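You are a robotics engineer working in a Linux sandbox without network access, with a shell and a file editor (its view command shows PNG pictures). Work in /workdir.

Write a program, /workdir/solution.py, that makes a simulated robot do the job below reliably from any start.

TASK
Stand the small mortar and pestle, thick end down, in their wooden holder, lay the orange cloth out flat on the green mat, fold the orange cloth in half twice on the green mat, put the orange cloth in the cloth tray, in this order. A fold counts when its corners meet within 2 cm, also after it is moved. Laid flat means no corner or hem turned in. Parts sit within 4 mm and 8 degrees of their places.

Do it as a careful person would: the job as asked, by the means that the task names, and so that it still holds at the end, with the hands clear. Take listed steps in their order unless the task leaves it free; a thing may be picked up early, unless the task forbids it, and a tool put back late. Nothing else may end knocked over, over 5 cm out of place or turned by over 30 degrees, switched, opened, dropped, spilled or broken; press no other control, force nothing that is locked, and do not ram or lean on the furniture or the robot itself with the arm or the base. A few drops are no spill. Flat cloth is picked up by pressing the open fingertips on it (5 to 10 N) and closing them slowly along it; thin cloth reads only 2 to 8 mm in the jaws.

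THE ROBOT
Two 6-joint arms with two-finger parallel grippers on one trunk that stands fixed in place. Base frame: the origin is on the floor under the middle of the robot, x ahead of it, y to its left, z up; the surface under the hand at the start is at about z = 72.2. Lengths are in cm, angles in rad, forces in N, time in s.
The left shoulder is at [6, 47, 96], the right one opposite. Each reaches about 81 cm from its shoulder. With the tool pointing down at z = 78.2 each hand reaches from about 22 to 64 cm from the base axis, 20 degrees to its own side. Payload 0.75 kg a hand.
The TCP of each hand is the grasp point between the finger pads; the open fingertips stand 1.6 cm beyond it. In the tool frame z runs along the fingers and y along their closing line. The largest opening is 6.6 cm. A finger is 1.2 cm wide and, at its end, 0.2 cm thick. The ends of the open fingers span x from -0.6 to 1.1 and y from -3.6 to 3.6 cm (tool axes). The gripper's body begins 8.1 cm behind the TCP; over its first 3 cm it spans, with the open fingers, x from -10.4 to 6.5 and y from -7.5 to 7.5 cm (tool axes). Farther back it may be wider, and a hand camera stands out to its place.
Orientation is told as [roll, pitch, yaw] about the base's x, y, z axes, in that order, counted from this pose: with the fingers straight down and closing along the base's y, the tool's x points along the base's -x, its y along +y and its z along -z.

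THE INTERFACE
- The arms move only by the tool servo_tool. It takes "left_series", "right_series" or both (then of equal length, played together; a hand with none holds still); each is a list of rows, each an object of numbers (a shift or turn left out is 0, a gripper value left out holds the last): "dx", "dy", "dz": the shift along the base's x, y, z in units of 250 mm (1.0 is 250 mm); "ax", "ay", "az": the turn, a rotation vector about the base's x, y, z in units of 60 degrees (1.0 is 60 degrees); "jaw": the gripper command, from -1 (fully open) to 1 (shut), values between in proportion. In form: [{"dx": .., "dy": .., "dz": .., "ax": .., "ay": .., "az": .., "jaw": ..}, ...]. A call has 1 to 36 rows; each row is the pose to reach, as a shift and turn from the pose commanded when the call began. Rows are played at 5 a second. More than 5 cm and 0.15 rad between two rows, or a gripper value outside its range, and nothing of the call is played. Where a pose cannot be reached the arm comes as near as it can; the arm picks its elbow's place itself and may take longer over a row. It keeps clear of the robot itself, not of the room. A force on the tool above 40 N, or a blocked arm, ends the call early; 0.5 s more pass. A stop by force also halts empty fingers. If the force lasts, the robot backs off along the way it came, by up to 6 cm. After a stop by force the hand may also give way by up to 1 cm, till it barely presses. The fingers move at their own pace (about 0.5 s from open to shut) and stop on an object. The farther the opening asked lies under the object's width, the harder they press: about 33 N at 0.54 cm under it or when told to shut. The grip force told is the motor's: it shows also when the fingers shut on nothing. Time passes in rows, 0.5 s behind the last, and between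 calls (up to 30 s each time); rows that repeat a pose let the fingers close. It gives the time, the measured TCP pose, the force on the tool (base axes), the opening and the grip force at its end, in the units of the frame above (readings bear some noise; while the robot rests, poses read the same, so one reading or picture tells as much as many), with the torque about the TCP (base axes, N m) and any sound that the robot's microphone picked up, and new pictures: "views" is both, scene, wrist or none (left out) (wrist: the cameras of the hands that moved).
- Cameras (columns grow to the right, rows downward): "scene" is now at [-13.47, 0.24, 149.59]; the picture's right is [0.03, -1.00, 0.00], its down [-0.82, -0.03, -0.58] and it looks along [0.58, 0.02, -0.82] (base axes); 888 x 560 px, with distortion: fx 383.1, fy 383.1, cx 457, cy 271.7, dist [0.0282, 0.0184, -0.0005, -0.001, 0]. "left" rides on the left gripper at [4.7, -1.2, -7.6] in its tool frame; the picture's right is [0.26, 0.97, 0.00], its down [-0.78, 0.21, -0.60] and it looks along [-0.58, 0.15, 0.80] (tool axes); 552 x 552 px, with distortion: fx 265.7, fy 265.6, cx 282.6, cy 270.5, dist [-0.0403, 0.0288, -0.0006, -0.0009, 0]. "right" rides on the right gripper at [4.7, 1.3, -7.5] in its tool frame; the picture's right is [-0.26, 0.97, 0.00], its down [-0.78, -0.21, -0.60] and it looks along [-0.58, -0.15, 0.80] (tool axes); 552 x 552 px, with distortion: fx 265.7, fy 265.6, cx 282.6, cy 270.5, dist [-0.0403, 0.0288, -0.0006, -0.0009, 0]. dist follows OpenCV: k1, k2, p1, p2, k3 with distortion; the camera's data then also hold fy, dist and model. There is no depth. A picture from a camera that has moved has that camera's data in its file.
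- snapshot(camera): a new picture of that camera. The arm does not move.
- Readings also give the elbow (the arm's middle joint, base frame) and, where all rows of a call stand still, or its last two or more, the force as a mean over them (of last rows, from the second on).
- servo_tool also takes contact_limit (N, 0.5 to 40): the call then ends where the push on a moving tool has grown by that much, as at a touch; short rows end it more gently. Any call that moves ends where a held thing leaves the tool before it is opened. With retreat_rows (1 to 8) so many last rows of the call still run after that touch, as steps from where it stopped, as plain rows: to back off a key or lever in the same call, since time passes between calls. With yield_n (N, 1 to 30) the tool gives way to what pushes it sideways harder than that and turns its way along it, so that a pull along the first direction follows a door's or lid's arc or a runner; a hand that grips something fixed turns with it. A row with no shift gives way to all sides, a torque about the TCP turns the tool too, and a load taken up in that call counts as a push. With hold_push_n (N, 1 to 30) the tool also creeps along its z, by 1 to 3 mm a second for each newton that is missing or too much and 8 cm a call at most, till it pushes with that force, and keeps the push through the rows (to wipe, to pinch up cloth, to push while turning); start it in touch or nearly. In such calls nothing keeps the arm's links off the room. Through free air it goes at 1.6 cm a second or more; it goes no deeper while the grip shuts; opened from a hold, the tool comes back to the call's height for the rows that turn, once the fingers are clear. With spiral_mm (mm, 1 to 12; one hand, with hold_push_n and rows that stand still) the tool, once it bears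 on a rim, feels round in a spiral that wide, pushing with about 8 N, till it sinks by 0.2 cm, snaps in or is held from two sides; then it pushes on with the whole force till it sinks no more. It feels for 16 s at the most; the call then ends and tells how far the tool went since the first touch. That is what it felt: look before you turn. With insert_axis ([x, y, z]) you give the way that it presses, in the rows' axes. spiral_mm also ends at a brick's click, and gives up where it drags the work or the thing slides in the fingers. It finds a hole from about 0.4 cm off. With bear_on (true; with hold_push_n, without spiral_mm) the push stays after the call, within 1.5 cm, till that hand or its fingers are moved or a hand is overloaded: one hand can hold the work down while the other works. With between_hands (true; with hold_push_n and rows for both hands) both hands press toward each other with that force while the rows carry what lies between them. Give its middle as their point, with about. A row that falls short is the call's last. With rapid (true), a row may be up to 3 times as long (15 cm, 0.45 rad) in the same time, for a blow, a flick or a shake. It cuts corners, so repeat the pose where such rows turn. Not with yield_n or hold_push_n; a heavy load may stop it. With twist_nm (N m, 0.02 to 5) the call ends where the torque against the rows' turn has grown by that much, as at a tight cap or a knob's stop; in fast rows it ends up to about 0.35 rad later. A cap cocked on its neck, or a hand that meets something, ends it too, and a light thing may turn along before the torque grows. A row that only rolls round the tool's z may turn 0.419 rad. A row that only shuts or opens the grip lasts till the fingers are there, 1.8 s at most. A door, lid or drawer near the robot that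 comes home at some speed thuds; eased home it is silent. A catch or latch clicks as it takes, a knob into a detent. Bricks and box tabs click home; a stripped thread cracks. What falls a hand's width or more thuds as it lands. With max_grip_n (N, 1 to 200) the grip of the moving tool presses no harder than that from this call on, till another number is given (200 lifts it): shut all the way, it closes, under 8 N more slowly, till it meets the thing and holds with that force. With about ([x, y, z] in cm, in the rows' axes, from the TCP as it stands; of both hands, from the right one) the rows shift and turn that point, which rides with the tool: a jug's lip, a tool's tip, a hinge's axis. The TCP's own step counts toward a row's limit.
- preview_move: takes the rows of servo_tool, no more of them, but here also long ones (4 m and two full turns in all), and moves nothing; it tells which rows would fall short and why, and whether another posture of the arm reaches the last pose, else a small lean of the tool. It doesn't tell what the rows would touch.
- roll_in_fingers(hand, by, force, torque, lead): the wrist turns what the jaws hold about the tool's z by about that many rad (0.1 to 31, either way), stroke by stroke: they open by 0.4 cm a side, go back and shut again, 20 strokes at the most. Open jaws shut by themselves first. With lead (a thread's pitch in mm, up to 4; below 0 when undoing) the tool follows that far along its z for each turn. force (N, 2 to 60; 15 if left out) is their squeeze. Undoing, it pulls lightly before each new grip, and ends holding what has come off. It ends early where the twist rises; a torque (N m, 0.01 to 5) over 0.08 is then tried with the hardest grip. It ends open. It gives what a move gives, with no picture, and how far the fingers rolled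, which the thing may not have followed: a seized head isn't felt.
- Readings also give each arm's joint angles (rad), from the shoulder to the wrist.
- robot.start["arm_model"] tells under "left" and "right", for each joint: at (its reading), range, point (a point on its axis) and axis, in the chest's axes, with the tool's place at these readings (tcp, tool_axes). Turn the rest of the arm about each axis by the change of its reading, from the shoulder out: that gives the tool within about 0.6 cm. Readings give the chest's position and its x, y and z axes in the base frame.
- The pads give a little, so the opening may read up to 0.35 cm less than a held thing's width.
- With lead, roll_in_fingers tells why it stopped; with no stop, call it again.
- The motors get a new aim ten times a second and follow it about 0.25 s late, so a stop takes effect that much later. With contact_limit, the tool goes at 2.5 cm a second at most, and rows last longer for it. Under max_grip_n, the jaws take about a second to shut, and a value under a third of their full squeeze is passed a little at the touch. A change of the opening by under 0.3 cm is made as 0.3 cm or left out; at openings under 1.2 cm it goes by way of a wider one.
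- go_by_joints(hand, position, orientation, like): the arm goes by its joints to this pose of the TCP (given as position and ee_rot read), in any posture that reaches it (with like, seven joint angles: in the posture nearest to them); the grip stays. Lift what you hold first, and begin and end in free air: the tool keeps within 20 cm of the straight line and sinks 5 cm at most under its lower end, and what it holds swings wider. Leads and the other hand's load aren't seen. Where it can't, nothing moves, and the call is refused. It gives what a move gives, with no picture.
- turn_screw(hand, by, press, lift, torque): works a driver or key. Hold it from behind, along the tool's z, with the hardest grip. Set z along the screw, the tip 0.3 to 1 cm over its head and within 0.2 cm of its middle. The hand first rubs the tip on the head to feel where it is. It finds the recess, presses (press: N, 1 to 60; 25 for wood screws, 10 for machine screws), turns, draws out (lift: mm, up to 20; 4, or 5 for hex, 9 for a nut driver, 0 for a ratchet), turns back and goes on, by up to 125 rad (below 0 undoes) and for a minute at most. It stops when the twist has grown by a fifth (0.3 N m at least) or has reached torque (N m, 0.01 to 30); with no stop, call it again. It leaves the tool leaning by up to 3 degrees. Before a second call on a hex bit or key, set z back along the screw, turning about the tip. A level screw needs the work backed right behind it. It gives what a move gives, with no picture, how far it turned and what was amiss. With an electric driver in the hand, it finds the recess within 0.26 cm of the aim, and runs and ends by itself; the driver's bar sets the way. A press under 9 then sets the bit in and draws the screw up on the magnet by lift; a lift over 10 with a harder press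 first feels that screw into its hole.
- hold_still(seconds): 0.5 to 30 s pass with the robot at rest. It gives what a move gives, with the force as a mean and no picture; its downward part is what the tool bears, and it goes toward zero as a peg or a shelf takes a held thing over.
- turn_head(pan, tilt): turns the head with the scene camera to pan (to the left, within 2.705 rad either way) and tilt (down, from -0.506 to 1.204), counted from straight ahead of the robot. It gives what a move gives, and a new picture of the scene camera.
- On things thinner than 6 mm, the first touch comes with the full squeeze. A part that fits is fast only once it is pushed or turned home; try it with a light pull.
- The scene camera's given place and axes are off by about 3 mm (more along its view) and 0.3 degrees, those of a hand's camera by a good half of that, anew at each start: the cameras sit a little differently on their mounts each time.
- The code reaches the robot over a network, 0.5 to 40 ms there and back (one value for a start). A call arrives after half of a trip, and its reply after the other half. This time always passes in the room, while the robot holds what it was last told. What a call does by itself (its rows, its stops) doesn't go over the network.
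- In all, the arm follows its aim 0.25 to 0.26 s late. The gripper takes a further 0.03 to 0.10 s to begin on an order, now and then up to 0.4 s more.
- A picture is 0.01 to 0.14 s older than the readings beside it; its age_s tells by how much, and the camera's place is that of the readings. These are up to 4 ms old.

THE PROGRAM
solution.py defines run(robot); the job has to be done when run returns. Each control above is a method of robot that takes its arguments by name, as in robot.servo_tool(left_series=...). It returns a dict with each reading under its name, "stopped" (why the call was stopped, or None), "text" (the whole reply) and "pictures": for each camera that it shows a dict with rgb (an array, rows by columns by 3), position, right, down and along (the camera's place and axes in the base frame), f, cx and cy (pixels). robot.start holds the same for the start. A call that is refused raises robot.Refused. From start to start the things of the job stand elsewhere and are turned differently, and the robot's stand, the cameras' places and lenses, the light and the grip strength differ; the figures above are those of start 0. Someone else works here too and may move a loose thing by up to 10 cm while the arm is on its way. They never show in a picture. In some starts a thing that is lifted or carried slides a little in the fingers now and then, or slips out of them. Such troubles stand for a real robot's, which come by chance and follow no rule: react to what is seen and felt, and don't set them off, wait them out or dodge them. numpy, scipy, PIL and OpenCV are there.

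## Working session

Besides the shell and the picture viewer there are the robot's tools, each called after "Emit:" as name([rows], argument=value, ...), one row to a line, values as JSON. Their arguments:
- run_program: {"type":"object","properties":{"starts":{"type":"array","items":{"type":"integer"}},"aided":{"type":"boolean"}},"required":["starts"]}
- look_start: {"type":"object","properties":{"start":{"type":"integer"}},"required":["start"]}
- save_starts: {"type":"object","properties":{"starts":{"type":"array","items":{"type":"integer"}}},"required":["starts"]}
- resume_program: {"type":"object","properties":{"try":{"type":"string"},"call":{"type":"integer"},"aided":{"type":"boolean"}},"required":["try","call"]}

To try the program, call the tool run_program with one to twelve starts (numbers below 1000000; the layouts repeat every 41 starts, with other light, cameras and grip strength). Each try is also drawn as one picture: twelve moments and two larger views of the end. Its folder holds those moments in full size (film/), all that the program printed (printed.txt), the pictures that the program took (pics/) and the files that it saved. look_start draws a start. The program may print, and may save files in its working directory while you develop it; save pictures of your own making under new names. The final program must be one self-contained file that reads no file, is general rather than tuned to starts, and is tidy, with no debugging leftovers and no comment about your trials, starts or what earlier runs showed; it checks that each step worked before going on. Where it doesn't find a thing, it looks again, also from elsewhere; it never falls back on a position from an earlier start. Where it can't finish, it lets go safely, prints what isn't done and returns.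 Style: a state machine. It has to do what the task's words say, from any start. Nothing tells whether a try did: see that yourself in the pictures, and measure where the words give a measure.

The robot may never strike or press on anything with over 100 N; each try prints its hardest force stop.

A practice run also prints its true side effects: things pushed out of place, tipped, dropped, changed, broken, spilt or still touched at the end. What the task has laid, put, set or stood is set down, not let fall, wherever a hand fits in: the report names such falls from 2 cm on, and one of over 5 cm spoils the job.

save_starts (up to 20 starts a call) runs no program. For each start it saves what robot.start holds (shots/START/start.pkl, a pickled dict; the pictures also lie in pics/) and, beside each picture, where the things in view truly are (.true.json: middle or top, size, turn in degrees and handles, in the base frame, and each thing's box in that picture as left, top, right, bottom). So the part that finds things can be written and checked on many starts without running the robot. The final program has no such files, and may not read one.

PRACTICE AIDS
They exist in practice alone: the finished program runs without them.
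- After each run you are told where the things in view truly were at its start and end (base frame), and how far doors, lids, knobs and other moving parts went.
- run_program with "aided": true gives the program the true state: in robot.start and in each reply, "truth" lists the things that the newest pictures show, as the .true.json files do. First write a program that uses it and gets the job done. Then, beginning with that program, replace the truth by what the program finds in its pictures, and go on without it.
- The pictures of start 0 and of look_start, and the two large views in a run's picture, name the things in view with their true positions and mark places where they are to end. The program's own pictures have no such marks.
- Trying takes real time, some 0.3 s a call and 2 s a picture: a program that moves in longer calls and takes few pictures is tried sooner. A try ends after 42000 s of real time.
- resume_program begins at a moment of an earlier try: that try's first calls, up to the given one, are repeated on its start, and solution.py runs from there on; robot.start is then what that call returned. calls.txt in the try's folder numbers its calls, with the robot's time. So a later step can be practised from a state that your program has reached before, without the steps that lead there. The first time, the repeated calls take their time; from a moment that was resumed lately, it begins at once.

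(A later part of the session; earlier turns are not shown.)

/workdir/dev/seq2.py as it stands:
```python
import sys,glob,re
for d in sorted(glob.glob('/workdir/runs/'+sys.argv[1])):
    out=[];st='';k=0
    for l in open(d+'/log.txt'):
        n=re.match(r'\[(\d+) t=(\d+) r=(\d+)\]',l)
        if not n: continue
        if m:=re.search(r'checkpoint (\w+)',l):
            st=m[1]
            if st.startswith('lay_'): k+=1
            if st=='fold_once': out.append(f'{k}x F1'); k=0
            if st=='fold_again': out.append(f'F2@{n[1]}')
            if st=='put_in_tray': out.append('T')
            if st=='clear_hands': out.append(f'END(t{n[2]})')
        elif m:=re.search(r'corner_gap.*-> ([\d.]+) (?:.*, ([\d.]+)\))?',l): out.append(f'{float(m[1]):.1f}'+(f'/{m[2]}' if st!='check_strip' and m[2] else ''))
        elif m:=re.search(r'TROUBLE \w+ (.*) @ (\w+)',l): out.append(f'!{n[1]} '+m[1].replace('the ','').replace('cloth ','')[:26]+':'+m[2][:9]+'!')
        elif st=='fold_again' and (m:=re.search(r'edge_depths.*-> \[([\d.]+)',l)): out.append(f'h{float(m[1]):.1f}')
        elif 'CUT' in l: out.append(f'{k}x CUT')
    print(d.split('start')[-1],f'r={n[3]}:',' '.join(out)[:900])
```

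```bash
cd /workdir; cat src/80_job.py
```

```text
# ---------------------------------------------------------------- the job

CALIBRATION_STATIONS = (((28, 2, 100, 0.1, 0.0), (30, 30, 99, -0.7, 0.0)),
                        ((40, 6, 98, -1.7, 0.0), (44, 32, 88, -1.9, 0.0)),
                        ((30, 0, 88, -0.2, 0.3), (28, 30, 87, -0.6, 0.25)))
SEARCH_STATIONS = np.array([(x, y) for y in (37, 12, -12, -37) for x in (-13, -1, 10)], float)
HEAP_TOP = 80.0
NEARLY_OPEN = 0.86
LAYING_REACH = 67.5
CREASE_X = 26.0
FOLD_INSET = 1.6
MOST_SLANT = 1.05
OVERSHOOT = {"left": 0.3, "right": -0.2}
CURL = 0.5
STRIP_GAPS = {2: 1.8, 1: 1.55}
PACKET_GAP = 1.5
ALLOWED_GAP = 2.0
MOST_TROUBLES = 30
MOST_STATES = 750


class Job:
    """The state machine: each state is a method that returns the next state, or None at the end."""

    def __init__(self, robot):
        self.rig = Rig(robot)
        self.bench = None
        self.dice = np.random.default_rng(1)
        self.troubles = []
        self.first_boxes, self.places, self.taken_from = {}, {}, None
        self.outline, self.shade, self.open_share = None, None, 0.0
        self.laid_along, self.pinches = np.zeros(2), None
        self.spread_from, self.smoothed, self.slid, self.rounds = [], [], 0, 0
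        self.covered_corners, self.folded, self.refolds = {}, False, 0
        self.nudges, self.in_tray = 0, False

    @property
    def unseated(self):
        return [piece for piece in PIECES if not self.bench or piece not in self.bench.seated]

    @property
    def tucks(self):
        return tucks_of(self.outline, self.shade, 0.21 + 0.02 * max(0, self.rounds - 9))

    @property
    def turned_in(self):
        return sum(depth for _, _, depth in self.tucks)

    # ------------------------------------------------------------ getting ready

    def set_up(self):
        """Finds the mat and calibrates both arms on it."""
        rig = self.rig
        rig.scene_shift = np.zeros(3)
        withdraw(rig)
        for pan, tilt in ((0.05, 0.85), (0.15, 0.95), (-0.05, 0.75)):
            rig.robot.turn_head(pan=pan, tilt=tilt)
            mat = find_mat(rig.look("scene"))
            if mat is not None:
                break
        else:
            raise Trouble("the mat is not in sight")
        calibration = Calibration(rig, mat)
        for hands in (HANDS, HANDS[::-1]):
            for stations in CALIBRATION_STATIONS:
                goals = {}
                for hand, (x, y, z, yaw, lean) in zip(hands, stations):
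                    xy = x, mat[1] / 2 + y * SIDE[hand]
                    goals[hand] = pose(xy, z, yaw * SIDE[hand], lean * rig.arms[hand].outward(xy))
                travel(rig, goals)
                rig.wait(0.5)
                for hand in HANDS:
                    calibration.add(hand, rig.look(hand))
        if calibration.fit() > 1.0:
            raise Trouble("the hands' pictures of the mat do not agree")
        self.bench = Bench(calibration.mat)
        return self.survey

    def seek(self, name, finder, asides):
        """Looks for a thing with the head, and failing that with the hands; returns the find and its picture."""
        rig = self.rig
        withdraw(rig)
        for station in [None, *product(asides, (-10, 0, 8))]:
            camera = "scene" if station is None else "left" if station[0] > 0 else "right"
            if station:
                withdraw(rig, [OTHER[camera]])
                travel(rig, {camera: pose(self.bench.mat[:2] + station[::-1], 96, -0.26 * SIDE[camera])})
            view = rig.look(camera)
            found = finder(view, self.bench)
            if found is not None:
                return found, view
        raise Trouble(f"the {name} is not in sight")

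    def find_fixture(self, name, finder):
        self.bench.boxes[name] = self.seek(name, finder, [-30])[0]
        self.first_boxes.setdefault(name, self.bench.boxes[name])

    def see_cloth(self, z=MAT_Z + 0.2):
        self.outline, view = self.seek("cloth", partial(cloth_outline, z=z), [36, 5, -30])
        self.shade = shading(view, self.outline)
        self.open_share = area_of(self.outline) / CLOTH_SIDE ** 2
        return self.outline

    def survey(self):
        """Notes where the holder, the tray and the cloth are."""
        if PESTLE in self.unseated:
            self.find_fixture("holder", find_holder)
        self.find_fixture("tray", find_tray)
        middle, size, angle = cv2.minAreaRect(self.see_cloth().astype(np.float32))
        self.bench.boxes["cloth"] = (middle, np.radians(angle), np.divide(size, 2), HEAP_TOP)
        return self.find_piece

    # ------------------------------------------------------------ standing the mortar and the pestle

    def note(self, piece, foot, axis):
        self.places[piece] = foot, axis
        self.bench.boxes[piece.name] = piece.box(foot, axis)

    def locate(self, piece):
        """Looks for a piece where it was last, then all over the table, till it has been seen from close by."""
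        last = [self.bench.boxes[piece.name][0]] if piece in self.places else []
        for least_score, xy in product((0.42, 0.3), last + list(self.bench.mat[:2] + SEARCH_STATIONS)):
            for _ in range(3):
                found = spot_pieces(views_round(self.rig, xy), self.bench, xy, least_score)
                for each in found.keys() & self.unseated:
                    self.note(each, *found[each])
                if piece not in found:
                    break
                looked_at, xy = xy, self.bench.boxes[piece.name][0]
                if norm(xy - looked_at) < 3.5:
                    return found[piece]
        raise Trouble(f"the {piece.name} is not in sight")

    def find_piece(self):
        """Finds the next piece, and the other one so that the fingers can keep clear of it."""
        if not self.unseated:
            return self.check_tray if self.in_tray else self.judge_cloth
        for other in self.unseated[1:]:
            if other not in self.places:
                self.locate(other)
        foot, axis = self.locate(self.unseated[0])
        handy = axis[2] > 0.99 and foot[1] < RELAY[1] + 5 and not self.bench.covers("holder", foot, 1)
        return self.seat_piece if handy else self.relay_piece

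    def take_piece(self, hand, foot, axis):
        """Picks the next piece up and brings it above a place; returns the pose for putting it there, or None."""
        rig, bench, piece = self.rig, self.bench, self.unseated[0]
        withdraw(rig, [OTHER[hand]])
        ends = plan_transfer(rig, bench, hand, piece, self.places[piece], (foot, axis))
        if ends is None:
            return None
        pick, put = ends
        put[:3] += tool_axes(put) @ pick_up(rig, bench, hand, piece, self.places[piece], pick)
        self.taken_from = hand, pick, self.places[piece]
        try:
            convey(rig, bench, hand, piece, put, put[2] - bench.floor(foot))
        finally:
            self.note(piece, foot + (rig.arms[hand].measured() - put)[:3] * (1, 1, 0), axis)
        return put

    def relay_piece(self):
        """Stands the piece on the mat between the hands; a fallen pestle may have to be turned there first."""
        piece = self.unseated[0]
        other = PESTLE if piece is MORTAR else MORTAR
        relay = max((RELAY + (ahead, 0, 0) for ahead in (0, 7, -3)),
                    key=lambda spot: min(7, self.bench.gap(other.name, spot)))
        hands = sorted(HANDS, key=lambda hand: -SIDE[hand] * self.places[piece][0][1])
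        turned_places = [(relay + piece.radius * UP - 2 * axis, axis) for axis in (LYING[-2], LYING[2])]
        for (foot, axis), hand in product([(relay, UP)] + turned_places * (piece is PESTLE), hands):
            put = self.take_piece(hand, foot, axis)
            if put is not None:
                set_down(self.rig, hand, put, 0.0)
                let_go(self.rig, hand, piece.opening)
                return self.find_piece
        if piece is PESTLE:
            raise Trouble("no hand can take the pestle where it is")
        drag_mortar(self.rig, self.bench, hands[0], self.places[piece][0])
        return self.find_piece

    def see_seat(self, piece, reach):
        """Where the right hand's camera sees a seat, or None if it isn't near where it should be."""
        score, seen = find_circle(self.rig.look("right"), self.bench.seat(piece), reach, self.bench.circle_at(piece))
        return seen if score > 0.4 + 0.15 * reach else None

    def seat_piece(self):
        rig, bench, piece = self.rig, self.bench, self.unseated[0]
        travel(rig, {"right": lookout("right", bench.seat(piece))})
        seen = self.see_seat(piece, 2.0)
        if seen is None:
            return self.survey
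        bench.seat_seen(piece, seen)
        put = self.take_piece("right", bench.seat(piece), UP)
        if put is None:
            return self.relay_piece
        rim = piece.seat_circle[1]
        in_place = self.see_seat(PESTLE if piece is MORTAR else MORTAR, 0.6) is not None
        if not in_place or set_down(rig, "right", put, rim) > max(rim - 0.5, 1.7):
            return self.put_back
        let_go(rig, "right", piece.opening)
        return self.check_seat

    def put_back(self):
        """Sets the held piece down where it was taken from."""
        (hand, pick, source), piece = self.taken_from, self.unseated[0]
        convey(self.rig, self.bench, hand, piece, pick, pick[2] - self.bench.floor(source[0]))
        self.note(piece, *source)
        set_down(self.rig, hand, pick, 0.0)
        let_go(self.rig, hand, piece.opening)
        return self.find_piece

    def is_seated(self, piece):
        seen = seated_at(views_round(self.rig, self.bench.seat(piece)), self.bench, piece)
        if seen is not None:
            self.bench.seat_seen(piece, seen)
        return seen is not None

    def check_seat(self):
        piece = self.unseated[0]
        if self.is_seated(piece):
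            self.bench.seated.add(piece)
        return self.find_piece

    # ------------------------------------------------------------ laying the cloth flat

    def lane(self):
        """The y on which the cloth is laid and folded: on the mat, and near the robot's middle."""
        return np.clip(0.0, self.bench.mat[1] - 2, self.bench.mat[1] + 2)

    def view_corner(self, corners, i, aside=0.0):
        """A picture of one of the cloth's corners from above it."""
        hand = "left" if i > 1 and not self.in_tray else "right"
        inward = unit(unit(corners[[i - 1, i - 3]] - corners[i]).sum(0))
        above = pose(corners[i] + 2.1 * inward + aside, MAT_Z + 7, np.clip(bearing(inward), -2.2, 2.2))
        withdraw(self.rig, [OTHER[hand]])
        travel(self.rig, {hand: above}, openings={hand: FULL_OPENING})
        self.rig.wait(0.5)
        return self.rig.look(hand)

    def lies_flat(self):
        """Whether nothing is turned in; a corner that is still in doubt after smoothing is judged from close by."""
        corners, tucks = rectangle_of(self.outline), self.tucks
        doubtful = [i for place, _, depth in tucks for i in range(4) if depth < 2.2 and np.allclose(place, corners[i])]
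        if len(doubtful) < len(tucks) or (doubtful and not self.smoothed):
            return False
        return not any(corner_turned_in(self.view_corner(corners, i), self.bench, corners, i) for i in doubtful)

    def judge_cloth(self):
        """Chooses the next step toward a flat cloth; one that brings no gain gives way to a more thorough one."""
        self.see_cloth()
        self.rounds += 1
        if self.open_share > NEARLY_OPEN:
            flat = self.lies_flat()
            withdraw(self.rig)
            if flat:
                return self.centre_on_mat
            if not self.smoothed or (len(self.smoothed) < 3 and self.turned_in < 0.85 * self.smoothed[-1]):
                return self.smooth
        stuck = len(self.spread_from) > 2 and self.open_share < min(NEARLY_OPEN, self.spread_from[-2] + 0.05)
        return self.spread if self.laid_along.any() and len(self.spread_from) < 8 and not stuck else self.draw_out

    def draw_out(self):
        """Takes the cloth by the tip that is most likely one of its corners."""
        rig, bench, outline = self.rig, self.bench, self.outline
        angles, middle = inner_angles(outline), outline.mean(0)
        choices = []
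        for i, way, hand in product(tips_of(outline), (1, -1), HANDS):
            along = unit(outline[(i + 16 * way) % len(outline)] - outline[i])
            pinch = Pinch(hand, outline[i], along, -way * left_of(along), 1, inset_at(angles[i]))
            if abs(pinch.closing(0.0)[3] + 0.6 * SIDE[hand]) < 2.4 and pinch.fits(rig, bench):
                trailing = norm(outline[i] - middle - 20 * self.laid_along)
                choices.append((4 * abs(angles[i] - 1.4) - trailing + 6 * abs(pinch.lean) + 25 * (hand == "right")
                                + self.dice.uniform(0, 2), pinch))
        if choices:
            take_hems(rig, bench, [min(choices, key=lambda choice: choice[0])[1]])
        else:
            take_pleat(rig, bench, outline)
        return self.lay_from_tip

    def lay_from_tip(self):
        """Hangs the cloth from one hand and draws it out to the left across the mat, so that a corner trails."""
        rig = self.rig
        hand = next(hand for hand in HANDS if holds(rig, hand))
        now = rig.arms[hand].goal
        start = np.array([36.0, max(self.bench.mat[1] - 17, -13.0)])
        yaw, run = (-0.3, 45) if hand == "left" else (0.0, 11 - start[1])
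        way = left_of(heading(yaw))
        above = (now[:2] + start) / 2
        carry(rig, {hand: pose(0.6 * now[:2] + 0.4 * above, max(now[2], 95), yaw)})
        carry(rig, {hand: [pose(above, 114, yaw), pose(start, 114, yaw)]}, speed=18)
        carry(rig, {hand: [pose(start + gone * way, MAT_Z + 1.2 + left, yaw) for gone, left in laying_curve(run, 38)]})
        drop_hems(rig, [hand], way)
        self.laid_along, self.spread_from, self.smoothed = way, [], []
        return self.judge_cloth

    def sides_to_take(self):
        """Ends of the sides to hang the cloth from, the most promising first, and how far from them to take hold."""
        if self.open_share > NEARLY_OPEN:
            corners, tucks = rectangle_of(self.outline), self.tucks
            worst = max(tucks, key=lambda tuck: tuck[2])[0] if tucks else corners.mean(0)
            insets = np.clip(1.2 - 1.4 * depth_inside(self.outline, corners), 1.9, 5.5)
            sides = [(0.1 * norm(corners[[i - 1, i]] - worst).min(), corners[[i - 1, i]], insets[[i - 1, i]])
                     for i in range(4)]
        else:
            sides = []
            for doubt, ends, angles in likely_hems(self.outline, self.shade):
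                leading = left_of(unit(ends[0] - ends[1])) @ self.laid_along
                sides.append((doubt + 2 * max(0.0, leading - 0.4), ends, inset_at(angles)))
        sides.sort(key=lambda side: side[0] + 0.01 * side[1][:, 0].mean() + self.dice.uniform(0, 0.1))
        return [side[1:] for side in sides[:5]]
< truncated lines 310-350 >
....clip(-12, bench.mat[1] - 15, bench.mat[1] - 11) + half_width, min(0.0, 9 - half_width))
        centre = np.array([36.0, lane])
        start = np.array([max(21.0, bench.mat[0] - MAT_HALF[0] + 1), lane])
        end_x = min(bench.mat[0] + MAT_HALF[0], NEAR_HEM_X + CLOTH_SIDE) - OVERHANG - 0.5
        end_x = min(end_x, 6 + np.sqrt(LAYING_REACH ** 2 - (47 + abs(lane) - half_width) ** 2) - BITE - 1.4)
        carry(rig, through([(middle + share * (centre - middle), 80 + 26 * share ** 0.7, 0, share * angle)
                            for share in (0.1, 0.4, 0.7, 1.0)] + [(start, 104, 0, angle)]))
        carry(rig, through(laying(end_x)))
        outline = cloth_outline(rig.look("scene"), bench)
        spare = 0.0 if outline is None else min(outline[:, 0].min() - NEAR_HEM_X - 1, 14.0)
        if spare > 3:
            carry(rig, through(laying(end_x)[::-2]), speed=18)
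            carry(rig, through(laying(end_x - spare)))
        drop_hems(rig, HANDS, AHEAD)
        self.laid_along = AHEAD
        return self.judge_cloth

    def smooth(self):
        """Strokes the corners and hems that are turned in outward, with the cloth where the hands have room."""
        self.smoothed.append(self.turned_in)
        self.line_up(1.2)
        for end, way, depth in self.tucks:
            behind = max(2 * depth + 2.0, 6.0)
            for back in np.linspace(behind, 6.0, 1 + int(np.ceil((behind - 6.4) / 3.5))):
                iron(self.rig, self.bench, end - back * way, way, 1)
        return self.judge_cloth

    def line_up(self, leeway):
        """Slides the flat or once folded cloth till it runs ahead from a near side where the hands have room."""
        for more in (0.0, 0.0, 0.3, 0.7):
            corners = rectangle_of(self.outline)
            middle, lengths, angle = corners.mean(0), side_lengths(corners), -bearing(forward_of(corners))
            if lengths[0] < 0.7 * lengths[1]:
                angle += np.pi / 2
            near, nearer, lane = NEAR_HEM_X, 0.9, self.lane()
            if lengths.min() < 0.7 * lengths.max():
                near, nearer, lane = NEAR_END_X + np.clip(self.bench.mat[0] - 38, 0, 1), 0.5, 0.0
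            beyond = corners[:, 0].min() - near
            if -nearer - more < beyond < leeway + more and abs(angle) < 0.12 and abs(middle[1] - lane) < 3:
                return corners
            goal = np.array([near - turned(corners - middle, angle)[:, 0].min(), lane])
            slide(self.rig, self.bench, self.outline, middle, goal + 0.4 * unit(goal - middle), angle)
            self.see_cloth()
        raise Trouble("the cloth does not slide into place")

    def centre_on_mat(self):
        """Makes sure that all of the flat cloth lies on the mat."""
        corners = rectangle_of(self.outline)
        if self.bench.covers("mat", corners, -0.3).all():
            return self.fold_once
        middle, angle = corners.mean(0), -bearing(forward_of(corners))
        far = self.bench.mat[0] + MAT_HALF[0] - 1.3
        goal = np.array([far - turned(corners - middle, angle)[:, 0].max(), self.lane()])
        slide(self.rig, self.bench, self.outline, middle, goal, angle)
        self.see_cloth()
        return self.centre_on_mat

    # ------------------------------------------------------------ folding the cloth

    def fold(self, pinches, ahead):
        """Draws the cloth in by its lifted near hem, and takes that over to the far hem."""
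        rig, layers = self.rig, pinches[0].layers
        middle = (pinches[0].spot + pinches[1].spot) / 2
        back = middle[0] - CREASE_X
        creases = np.array([pinch.spot - (back + (pinch.spot - middle) @ ahead) * ahead for pinch in pinches])

        def through(stations):
            paths = {pinch.hand: [] for pinch in pinches}
            for (pinch, crease), (gone, height, tilt) in product(zip(pinches, creases), stations):
                share = 1 - (pinch.overhang - OVERHANG) / np.hypot(gone, height)
                z = MAT_Z + layers * LAYER + share * height
                xy = crease + share * gone * ahead
                paths[pinch.hand].append(pinch.posed(xy, z, min(tilt, MOST_SLANT - pinch.lean)))
            return paths

        carry(rig, through([(back, 10.0, 0.0), (-2.5 - layers, 18.0, -0.1), (0.0, 13.5, -0.15)]), speed=10)
        expected = [crease + pinch.tip - pinch.hem + CLOTH_SIDE / 2 * ahead for pinch, crease in zip(pinches, creases)]
        seen = [far_corner(rig.look(pinch.hand), self.bench, place, pinch.along, ahead)
                for pinch, place in zip(pinches, expected)]
        misses = np.array([tip - place for tip, place in zip(seen, expected) if tip is not None])
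        if not len(misses):
            raise Trouble("the far corners are not in sight")
        creases += misses[:3 - layers].mean(0) @ left_of(ahead) * left_of(ahead) + np.outer(misses @ ahead, ahead)
        if layers == 1:
            for pinch, miss in zip(pinches, np.resize(misses @ ahead, 2)):
                pinch.overhang -= 0.64 * np.clip(miss - 0.4, -1.4, 1.8) + OVERSHOOT[pinch.hand]
        carry(rig, through([(4.0, 10.2, 0.15), (9.4, 5.3, 0.6), (13.1 + 0.7 * layers, 1.8, 0.8)]), speed=10)
        rig.settle(HANDS, 0.25)
        slip_out(rig, ahead)
        self.covered_corners = {i: [tip + CURL * (pinch.along - ahead)]
                                for i, tip, pinch in zip((2, 1)[:3 - layers], seen, pinches) if tip is not None}

    def fold_once(self):
        corners = self.line_up(4.0)
        pinches = side_pinches(self.rig, self.bench, corners[[3, 0]], 1, [FOLD_INSET] * 2)
        if pinches is None:
            raise Trouble("the near hem is out of reach")
        take_hems(self.rig, self.bench, pinches)
        gauge_holds(self.rig, self.bench, pinches, corners, (1.3, 1.3))
        self.fold(pinches, forward_of(corners))
        return self.check_strip

    def fold_again(self):
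        corners = self.line_up(1.3)
        self.fold(take_both_layers(self.rig, self.bench, corners), forward_of(corners))
        return self.check_packet

    def iron_corners(self, indices, length):
        """Smooths far corners of the folded cloth; returns all its corners, or None if it hasn't the size it should."""
        corners = rectangle_of(self.see_cloth())
        for i in indices:
            way = turned(forward_of(corners), 0.6 if i == 2 else -0.6)
            iron(self.rig, self.bench, corners[i] - 7 * way, way, 2)
        corners = rectangle_of(self.see_cloth())
        return corners if np.abs(side_lengths(corners) - [CLOTH_SIDE / 2, length] * 2).max() < 3 else None

    def ends_at(self, corners, i, aside=0.0):
        return layer_ends(self.view_corner(corners, i, aside), self.bench, corners, i)

    def gap_at(self, corners, i, aside=0.0):
        return corner_gap(self.ends_at(corners, i, aside), self.covered_corners.get(i, []))

    def eased(self, gap):
        """A limit for the corners' gap; its margin for what the pictures miss shrinks with each fold that failed."""
        return min(gap + 0.02 * self.refolds, ALLOWED_GAP)

    def start_over(self, laid_along):
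        withdraw(self.rig)
        self.laid_along, self.folded, self.in_tray, self.nudges = laid_along, False, False, 0
        self.spread_from, self.smoothed, self.slid, self.rounds = [], [], 0, 0

    def check_strip(self):
        """A first fold that leaves no margin for the second is opened again."""
        corners = self.iron_corners((1, 2), CLOTH_SIDE)
        if corners is not None and all(self.gap_at(corners, i) < self.eased(gap) for i, gap in STRIP_GAPS.items()):
            withdraw(self.rig)
            return self.fold_again
        self.refolds += 1
        self.start_over(-AHEAD)
        return self.spread

    def check_packet(self):
        """Presses the four corners together, and measures them from the side on which their height widens the gap."""
        corners = self.iron_corners([2], CLOTH_SIDE / 2)
        if corners is not None:
            *lower, top = self.ends_at(corners, 2)
            press_tip(self.rig, self.bench, top, unit(corners[2] - corners[0]))
            aside = 4.5 * unit(max(lower - top, key=norm))
            self.folded = (self.gap_at(corners, 2, aside) < self.eased(PACKET_GAP)
                           and self.gap_at(corners, 1) < ALLOWED_GAP)
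        if self.folded:
            return self.put_in_tray
        self.refolds += 1
        self.start_over(heading(-0.75 * np.pi))
        return self.draw_out

    # ------------------------------------------------------------ putting the cloth away

    def by_tray(self, ahead, aside):
        middle, yaw = self.bench.boxes["tray"][:2]
        return middle + turned(np.array([ahead, aside], float), yaw)

    def tray_displaced(self):
        self.find_fixture("tray", find_tray)
        now, first = self.bench.boxes["tray"], self.first_boxes["tray"]
        return norm(now[0] - first[0]) + 10 * abs(now[1] - first[1]) > 3.5

    def return_tray(self):
        """Draws the tray back by its right wall, after the cloth has pushed it aside."""
        rig = self.rig
        start, end = (pose(middle - TRAY_HALF[1] * left_of(heading(yaw)), TRAY_RIM - 0.8, yaw)
                      for middle, yaw, _, _ in (self.bench.boxes["tray"], self.first_boxes["tray"]))
        touch_down(rig, {"right": start}, 3.5)
        rig.grip({"right": 0.0}, steps=6)
        travel(rig, {"right": end}, speed=6)
        let_go(rig, "right", 2.5)
        return self.check_tray if self.in_tray else self.put_in_tray

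    def put_in_tray(self):
        """Turns the corner that all layers share toward the tray, and draws the packet over the rim by it."""
        if self.tray_displaced():
            return self.return_tray
        rig, bench = self.rig, self.bench
        corners = rectangle_of(self.see_cloth())
        entry, way = self.by_tray(-3.5, TRAY_HALF[1]), heading(bench.boxes["tray"][1] - 1.15)
        swing = wrap(bearing(way) - bearing(corners[0] - corners[2]))
        twirl(rig, bench, corners.mean(0), entry - 15.5 * way, swing + 0.1)
        withdraw(rig)
        tip = tip_near(rig.look("scene"), bench, entry - 4.5 * way)
        if tip is None:
            raise Trouble("the folded cloth did not turn")
        pinch = Pinch("right", tip, left_of(way), way, 3, 0.0)
        pinch.bite = 3.0
        take_hems(rig, bench, [pinch])
        stations = [(entry - 3.5 * way, 2.7, 0.0), (entry + 4 * way, 3.2, 0.0), (self.by_tray(0.5, -2), 1.7, 0.1),
                    (self.by_tray(3.7, -5.0), 1.0, 0.35), (self.by_tray(7.0, -5.6), -0.9, 0.45)]
        path = [pinch.posed(xy, TRAY_RIM + height, 0.0, angle) for xy, height, angle in stations]
        carry(rig, {"right": path[:2]}, speed=8)
        tray = find_tray(rig.look("scene"), bench)
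        if tray and (tray[0] - self.by_tray(0, 0)) @ way > 3.5:
            bench.boxes["tray"] = tray
            raise Trouble("the cloth pushes the tray along")
        carry(rig, {"right": path[2:]}, speed=8)
        rig.grip({"right": 2.0}, steps=2)
        travel(rig, {"right": raised(rig.arms["right"].goal, 5)}, speed=8)
        return self.check_tray

    def check_tray(self):
        """Makes sure that the cloth shows only through the tray's opening, and slides it off the rim if not."""
        displaced, outline = self.tray_displaced(), self.see_cloth(TRAY_RIM)
        self.in_tray = self.bench.covers("tray", outline, 0.4).all()
        if self.in_tray:
            return self.return_tray if displaced else self.check_corners
        if self.nudges > 2 or not self.bench.covers("tray", outline.mean(0), -5):
            raise Trouble("the cloth did not come into the tray")
        self.nudges += 1
        twirl(self.rig, self.bench, self.see_cloth(TRAY_FLOOR + 1).mean(0), self.by_tray(0, 0), 0.0)
        return self.check_tray

    def check_corners(self):
        """Makes sure that the four corners have stayed together on their way into the tray."""
        if self.gap_at(rectangle_of(self.outline), 3) < ALLOWED_GAP + 0.1:
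            return self.check_holder
        self.start_over(np.zeros(2))
        return self.judge_cloth

    def check_holder(self):
        """Makes sure that both pieces still stand in their seats."""
        for piece in PIECES:
            if not any(self.is_seated(piece) for _ in range(2)):
                self.bench.seated.remove(piece)
        return self.survey if self.unseated else self.clear_hands

    # ------------------------------------------------------------ trouble, and the end

    def keep_one_hold(self):
        """Opens the fingers, save those of the first hand that holds something; returns that hand."""
        holding = next((hand for hand in HANDS if holds(self.rig, hand)), None)
        self.rig.grip({hand: FULL_OPENING for hand in HANDS if hand != holding}, steps=4)
        return holding

    def clear_hands(self):
        holding = self.keep_one_hold()
        if holding:
            unload(self.rig, holding)
        withdraw(self.rig)

    def recover(self):
        """Lays down what the hands hold, and goes on from what the cameras show."""
        holding, failed = self.keep_one_hold(), self.troubles[-1][0]
        if holding and failed in (self.relay_piece, self.seat_piece):
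            return self.put_back
        if holding and failed in (self.lay_from_side, self.fold_once, self.fold_again):
            withdraw(self.rig, [OTHER[holding]])
            return self.lay_from_tip
        self.clear_hands()
        if self.unseated:
            return self.survey if self.bench else self.set_up
        if self.in_tray:
            return self.check_tray
        self.start_over(np.zeros(2))
        if [state for state, _ in self.troubles[-2:]] == [failed] * 2:
            self.see_cloth()
            return self.draw_out
        return self.judge_cloth

    def step(self, state):
        try:
            return state()
        except (Trouble, self.rig.robot.Refused, *MISREADINGS) as trouble:
            self.troubles.append((state, str(trouble)))
            return self.recover

    def work(self):
        """Goes from state to state till the job is done; after too many states or troubles it only clears the hands."""
        state, count = self.set_up, 0
        while state and len(self.troubles) < MOST_TROUBLES + 3:
            count += 1
            state = self.step(state if count < MOST_STATES and len(self.troubles) < MOST_TROUBLES else self.clear_hands)

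    def not_done(self):
        missing = [f"the {piece.name} does not stand in the holder" for piece in self.unseated]
        if not self.folded:
            missing.append("the cloth is not folded twice with its corners together")
        return missing + ["the cloth is not in the tray"] * (not self.in_tray)


def run(robot):
    job = Job(robot)
    job.work()
    if job.not_done():
        print("Not done:", "; ".join(job.not_done()))
        if job.troubles:
            print("Last trouble:", job.troubles[-1][1])
```

```bash
cd /workdir; sed -n 308,352p src/80_job.py
```

```text
        sides.sort(key=lambda side: side[0] + 0.01 * side[1][:, 0].mean() + self.dice.uniform(0, 0.1))
        return [side[1:] for side in sides[:5]]

    def spread(self):
        """Takes the cloth by both ends of a side."""
        rig, bench = self.rig, self.bench
        for ends, insets in self.sides_to_take():
            plans = (side_pinches(rig, bench, ends, 1, insets + more) for more in product((0, 2.3), repeat=2))
            self.pinches = next(filter(None, plans), None)
            if self.pinches:
                self.spread_from.append(self.open_share)
                self.smoothed, self.slid = [], 0
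                take_hems(rig, bench, self.pinches)
                return self.lay_from_side
            if self.slid < (self.open_share > 0.62) + (self.open_share > NEARLY_OPEN):
                self.slid += 1
                middle, angle = self.outline.mean(0), wrap(-np.pi / 2 - bearing(ends[1] - ends[0]))
                goal = (NEAR_HEM_X + 1, self.lane()) - turned(ends.mean(0) - middle, angle)
                slide(rig, bench, self.outline, middle, goal, angle)
                self.see_cloth()
                self.laid_along = turned(self.laid_along, angle)
                return self.spread
        return self.draw_out

    def lay_from_side(self):
        """Hangs the cloth from both hands and lays it ahead on the mat; one that turns out short is laid nearer."""
        rig, bench, pinches = self.rig, self.bench, self.pinches
        angle = squaring(pinches)
        middle = (pinches[0].spot + pinches[1].spot) / 2
        forward = np.sign(turned(pinches[0].out, angle)[0])
        for pinch in pinches:
            pinch.lean = max(pinch.lean, 0.05)

        def through(stations):
            return {pinch.hand: [pinch.posed(xy + turned(pinch.spot - middle, swing), z, lean * forward, swing)
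                                 for xy, z, lean, swing in stations] for pinch in pinches}

        def laying(end_x):
            return [(start + (gone, 0), MAT_Z + 1.1 + left, 0.008 * gone, angle)
                    for gone, left in laying_curve(end_x - start[0], 30.5)]

        half_width = norm(pinches[1].spot - middle)
        lane = max(np.clip(-12, bench.mat[1] - 15, bench.mat[1] - 11) + half_width, min(0.0, 9 - half_width))
        centre = np.array([36.0, lane])
        start = np.array([max(21.0, bench.mat[0] - MAT_HALF[0] + 1), lane])
```

```bash
cd /workdir; cat src/50_cloth.py; python3 dev/seq2.py '109*'
```

```text
# ---------------------------------------------------------------- seeing the cloth

CLOTH_SIDE = 31.2


def warmth(view):
    """How orange each pixel is: below zero on the mat, about zero on grey, and -1 where it is as dark as a finger."""
    red, green, blue = channels(view)
    warm = np.log(red * red / (green * blue)).astype(np.float32)
    vivid = red[(warm > 0.9) & (red > 110)]
    level = np.median(vivid) if len(vivid) > 200 else 180.0
    return np.where((warm < 0) | (red > level * np.interp(warm, (0.5, 1.5), (0.7, 0.4))), np.maximum(warm, -0.9), -1)


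def cloth_outline(view, bench, around=None, z=MAT_Z + 0.2):
    """Outline of the largest orange patch on the table, or round one place, as if it lay at the given height."""
    middle, half, step = (bench.mat[:2] + (1, 7), (26, 53), 0.2) if around is None else (around, (8, 8), 0.1)
    grid = grid_round(middle, half, step, z)
    mask = sample(warmth(view), view.pixels(grid)) > np.where(bench.covers("mat", grid, -1.5), 0.15, 0.52)
    mask &= ~bench.covers("holder", grid, 1.5)
    found = outlines(cv2.morphologyEx(mask.astype(np.uint8), cv2.MORPH_CLOSE, disk(2)), 10 / step ** 2)
    if not found:
        return None
    return resampled(gaussian_filter1d(found[0] * step + grid[0, 0, :2], 1, axis=0, mode="wrap"))


def area_of(outline):
    return cv2.contourArea(outline.astype(np.float32))


def inner_angles(outline, reach=4.0):
    steps = int(reach / OUTLINE_STEP)
    back, forth = (bearing(np.roll(outline, by, 0) - outline) for by in (steps, -steps))
    return (back - forth) % (2 * np.pi)


def tips_of(outline):
    """Indices of the outline's pointed places."""
    angles = gaussian_filter1d(inner_angles(outline, 3.0), 1, mode="wrap")
    sharpest = np.min([np.roll(angles, k) for k in range(-8, 9)], 0)
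    return np.nonzero((angles <= sharpest) & (angles < 2.6))[0]


def depth_inside(outline, points):
    contour = outline.astype(np.float32)
    return np.array([cv2.pointPolygonTest(contour, point, True) for point in np.asarray(points, float).tolist()])


def places_inside(outline, margin, step):
    low, high = outline.min(0), outline.max(0)
    places = np.mgrid[low[0]:high[0]:step, low[1]:high[1]:step].reshape(2, -1).T
    return places[depth_inside(outline, places) > margin]


def shading(view, outline):
    """A function that tells how much darker than its level parts the cloth looks in given places."""
    red = channels(view)[0]

    def brightness(places):
        return sample(red, view.pixels_at(places, MAT_Z + 0.2))

    level = np.percentile(brightness(places_inside(outline, 0.5, 0.8)), 65)
    return lambda places: 1 - brightness(places) / level


def likely_hems(outline, shade):
    """Stretches between tips: how unlike a whole hem, or else a diagonal, each looks, its ends, and their angles."""
    angles = inner_angles(outline)
    for first, second in product(tips_of(outline), repeat=2):
        ends, at_ends = outline[[first, second]], angles[[first, second]]
        inward, length = left_of(unit(ends[1] - ends[0])), norm(ends[1] - ends[0])
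        between = np.roll(outline, -first, 0)[:(second - first) % len(outline) + 1]
        offsets = np.abs((between - ends[0]) @ inward)
        if length > 14 and max(offsets[12], offsets[-13]) < 2.2:
            rounded = np.clip(shade(between[6:-6] + 0.5 * inward).mean() - 0.06, 0, 0.1)
            as_hem = 0.06 * abs(length - CLOTH_SIDE) + 0.2 * max(0, length - CLOTH_SIDE - 1)
            as_hem += 0.8 * np.abs(at_ends - 1.62).sum() + 0.3 * offsets.max() + 10 * rounded
            yield min(as_hem, 1.8 + 0.1 * max(0, 38 - length) + 0.1 * offsets.max()), ends, at_ends


def rectangle_of(outline):
    """Near right, far right, far left and near left corner of the four lines that an outline follows."""
    angle = wrap(np.radians(cv2.minAreaRect(outline.astype(np.float32))[2]), np.pi / 2)
    lines = []
    for normal in turned(MAT_NORMALS, angle):
        out, along = outline @ normal, outline @ left_of(normal)
        central = np.abs(2 * along - along.max() - along.min()) < 0.8 * np.ptp(along)
        lines.append(fit_line(outline[central & (out > out.max() - 0.3 * np.ptp(out))]))
    return np.array([crossing(lines[i - 1], lines[i]) for i in range(4)])


def side_lengths(corners):
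    return norm(np.roll(corners, -1, 0) - corners)


def forward_of(corners):
    return unit(corners[1] + corners[2] - corners[0] - corners[3])


def corner_of(outline, corners, i):
    """The outline round a corner, the ways out of its two sides, and where these sides cross."""
    normals = unit(corners[i] - corners[[i - 1, i - 3]])
    near = outline[norm(outline - corners[i]) < 4.5]
    return near, normals, np.linalg.solve(normals, (near @ normals.T).max(0))


def bluntness(outline, corners, i):
    near, _, outer = corner_of(outline, corners, i)
    return norm(near - outer).min()


def tucks_of(outline, shade, darkest):
    """Where a nearly square cloth is turned in or up: the place that it should reach, the way there, and how far."""
    corners = rectangle_of(outline)
    lengths, middle = side_lengths(corners), corners.mean(0)
    ways = unit(np.roll(corners, -1, 0) - corners)
    shares = np.linspace(0.05, 0.95, 5)
    hems = [corners[i] + np.outer(shares * lengths[i], ways[i]) for i in range(4)]
    insets = np.arange(0.5, 4, 0.25)[:, None, None]
    unevenness = [shade(hems[i] + insets * left_of(ways[i])).std(0).sum() for i in range(4)]
    for i in np.argsort(unevenness)[::-1]:
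        missing = CLOTH_SIDE - np.interp(shares, (0, 1), lengths[[i - 1, i - 3]])
        if missing.max() > 1.4:
            out = -left_of(ways[i])
            return [(place + short * out, out, short) for place, short in zip(hems[i], missing) if short > 0.8]
    places = places_inside(outline, 0.5, 0.25)
    dark = places[(shade(places) > darkest) & (depth_inside(outline, places) < 4)]
    tucks = []
    for i, (corner, depth) in enumerate(zip(corners, depth_inside(outline, corners))):
        near = norm(dark - corner) < 7
        if depth < -1.2 or near.sum() > 6 or bluntness(outline, corners, i) > 0.9:
            tucks.append((corner, unit(corner - middle), max(1.5, -depth)))
        dark = dark[~near]
    return tucks + [(place, -left_of(way), 1.5) for hem, way in zip(hems, ways) for place in hem[1:-1]
                    if np.sum(norm(dark - place) < 4) > 15]


def tip_near(view, bench, xy, reach=4.0):
    """The cloth's tip near a place, seen from close by, or None."""
    outline = cloth_outline(view, bench, xy)
    tips = [] if outline is None else [i for i in tips_of(outline) if norm(outline[i] - xy) < reach]
    if not tips:
        return None
    angles = inner_angles(outline)
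    best = min(tips, key=lambda i: norm(outline[i] - xy) + 2 * angles[i])
    sides = [fit_line(np.roll(outline, -best, 0)[way * np.arange(4, 15)]) for way in (1, -1)]
    sharp = crossing(*sides)
    return sharp if norm(sharp - outline[best]) < 1.0 else outline[best]


def hem_near(view, bench, xy, out):
    """Where a line through a place leaves the cloth on its way out, seen from close by."""
    outline = cloth_outline(view, bench, xy)
    edge = np.empty((0, 2)) if outline is None else outline - xy
    edge = edge[(np.abs(edge @ left_of(out)) < 0.7) & (np.abs(edge @ out) < 3)] @ out
    if not len(edge):
        raise Trouble("the cloth is not where it was")
    return xy + out * edge.max()


def far_corner(view, bench, xy, along, out):
    """Where a corner near a place lies, going by the hem that runs along from it, as its tip may curl up; or None."""
    tip = tip_near(view, bench, xy, 6.0)
    return None if tip is None else 0.35 * tip + 0.65 * (hem_near(view, bench, tip + 7 * along, out) - 7 * along)


def edge_depths(view, corner, normals):
    """How far inside either side of a corner the thin shadow of a layer's edge runs."""
    step = 0.05
    depths = grid_round(np.full(2, 2.5), (3, 3), step, 0.0)[..., :2]
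    pixels = view.pixels_at(corner - depths @ normals, MAT_Z + 0.3)
    cloth = cv2.erode((sample(warmth(view), pixels) > 0.15).astype(np.uint8), disk(5))
    level = cv2.GaussianBlur(sample(np.log(channels(view, 0.5)[0]), pixels), (0, 0), 1.0)
    slope = np.stack(np.gradient(level, step)[::-1], -1) * cloth[..., None]
    offsets, found = grid_round(np.zeros(2), (1.5, 1.5), step, 0.0)[..., :2], np.zeros(2)
    for way in heading(np.linspace(-0.3, np.pi / 2 + 0.3, 22)):
        narrow, wide = (np.exp(-(offsets @ way / width) ** 2 - (offsets @ left_of(way)) ** 2) for width in (0.06, 0.35))
        edges = cv2.filter2D(slope @ way, -1, narrow / narrow.sum() - wide / wide.sum()) > 0.22
        found[way.argmax()] = depths[edges][:, way.argmax()].max(initial=found[way.argmax()])
    return found


def close_outline(view, bench, corner):
    outline = cloth_outline(view, bench, corner)
    if outline is None or norm(outline - corner).min() > 4:
        raise Trouble("a corner of the cloth is missing")
    return outline


def corner_turned_in(view, bench, corners, i):
    return bluntness(close_outline(view, bench, corners[i]), corners, i) > 1.15


def notches_near(view, bench, corner):
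    """The steps in the outline, if any, where one layer's corner stands out beyond another's side."""
    outline = close_outline(view, bench, corner)
    free = sample(clear_of_fingers(view).astype(np.float32), view.pixels_at(outline, MAT_Z + 0.2)) > 0.5
    hollow, distance = inner_angles(outline, 0.5) - np.pi, norm(outline - corner)
    pointed = np.max([-np.roll(hollow, k) * (np.roll(distance, k) > np.roll(distance, -k)) for k in range(-3, 4)], 0)
    deepest = np.max([np.roll(hollow, k) for k in range(-2, 3)], 0)
    return outline[free & (distance < 4) & (hollow >= np.maximum(deepest, 0.3)) & (pointed > 0.38)]


def layer_ends(view, bench, corners, i):
    """The places at a corner where a close picture shows layers to end; the last is that of the top layer."""
    near, normals, outer = corner_of(close_outline(view, bench, corners[i]), corners, i)
    tips = near[np.argmax(near @ (normals + 0.35 * normals[::-1]).T, 0)]
    return np.vstack([tips, notches_near(view, bench, outer), outer - edge_depths(view, outer, normals) @ normals])


def corner_gap(ends, covered):
    """How far apart the layers' ends lie, counting in those that were seen before the fold covered them."""
    ends = np.vstack([ends, *covered])
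    return norm(ends[:, None] - ends).max()


144 r=2232: 4x F1 1.2 1.8 1x F1 1.1 0.8 F2@366 h0.3 1.3/1.4 1.5/1.4 T 1.0/1.4 END(t756)
145 r=4813: 17x F1 1.5 2.9 2x F1 1.5 2.9 1x F1 1.1 1.7 1x CUT
146 r=2497: 7x F1 1.6 0.9 F2@436 h0.0 1.4/0.9 1.5/0.9 T 0.9/1.0 END(t934)
147 r=2388: !72 mortar is not where it was:seat_piec! !137 pestle slipped out of fing:relay_pie! 7x F1 1.7 1.0 F2@413 h0.0 1.4/0.6 0.7/0.6 T 1.0/0.7 END(t814)
148 r=4881: 3x F1 1.5 1.6 5x F1 0.6 0.9 F2@483 h0.0 1.7/1.9 3x F1 1.6 1.7 4x F1 1.2 1.9 3x CUT
149 r=4732: 4x F1 0.7 1.9 1x F1 0.6 1.4 F2@376 h0.7 3.4/4.3 3x F1 1.9 8x F1 1.6 1.0 F2@759 h0.6 0.8/0.9 0.6/0.9 T 0.9/1.2 END(t1612)
150 r=4875: !50 mortar is not where it was:relay_pie! 26x CUT
151 r=2845: !48 mortar is not where it was:relay_pie! !76 mortar slipped out of fing:relay_pie! !168 pestle slipped out of fing:relay_pie! 6x F1 0.7 0.9 F2@524 h0.5 0.6/1.2 0.7/1.2 T 1.4/1.5 END(t1038)
152 r=2529: 8x F1 0.6 0.8 F2@366 h0.8 1.4/1.4 1.3/1.4 T 2.1/1.7 END(t807)
205 r=3394: !79 mortar is not where it was:seat_piec! 7x F1 1.0 1.6 1x F1 1.5 0.8 F2@417 h2.5 !455 layers of slid apart:fold_agai! 3x F1 0.7 1.0 F2@549 h0.9 1.0/1.1 1.2/1.1 T 1.2/1.2 END(t1117)
206 r=4865: 23x CUT
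207 r=4707: 11x F1 0.9 0.6 F2@529 !579 is not where it was:fold_agai! 4x F1 1.8 0.7 F2@766 h0.5 1.4/1.6 0.7/1.6 T 1.5/1.6 END(t1611)
```

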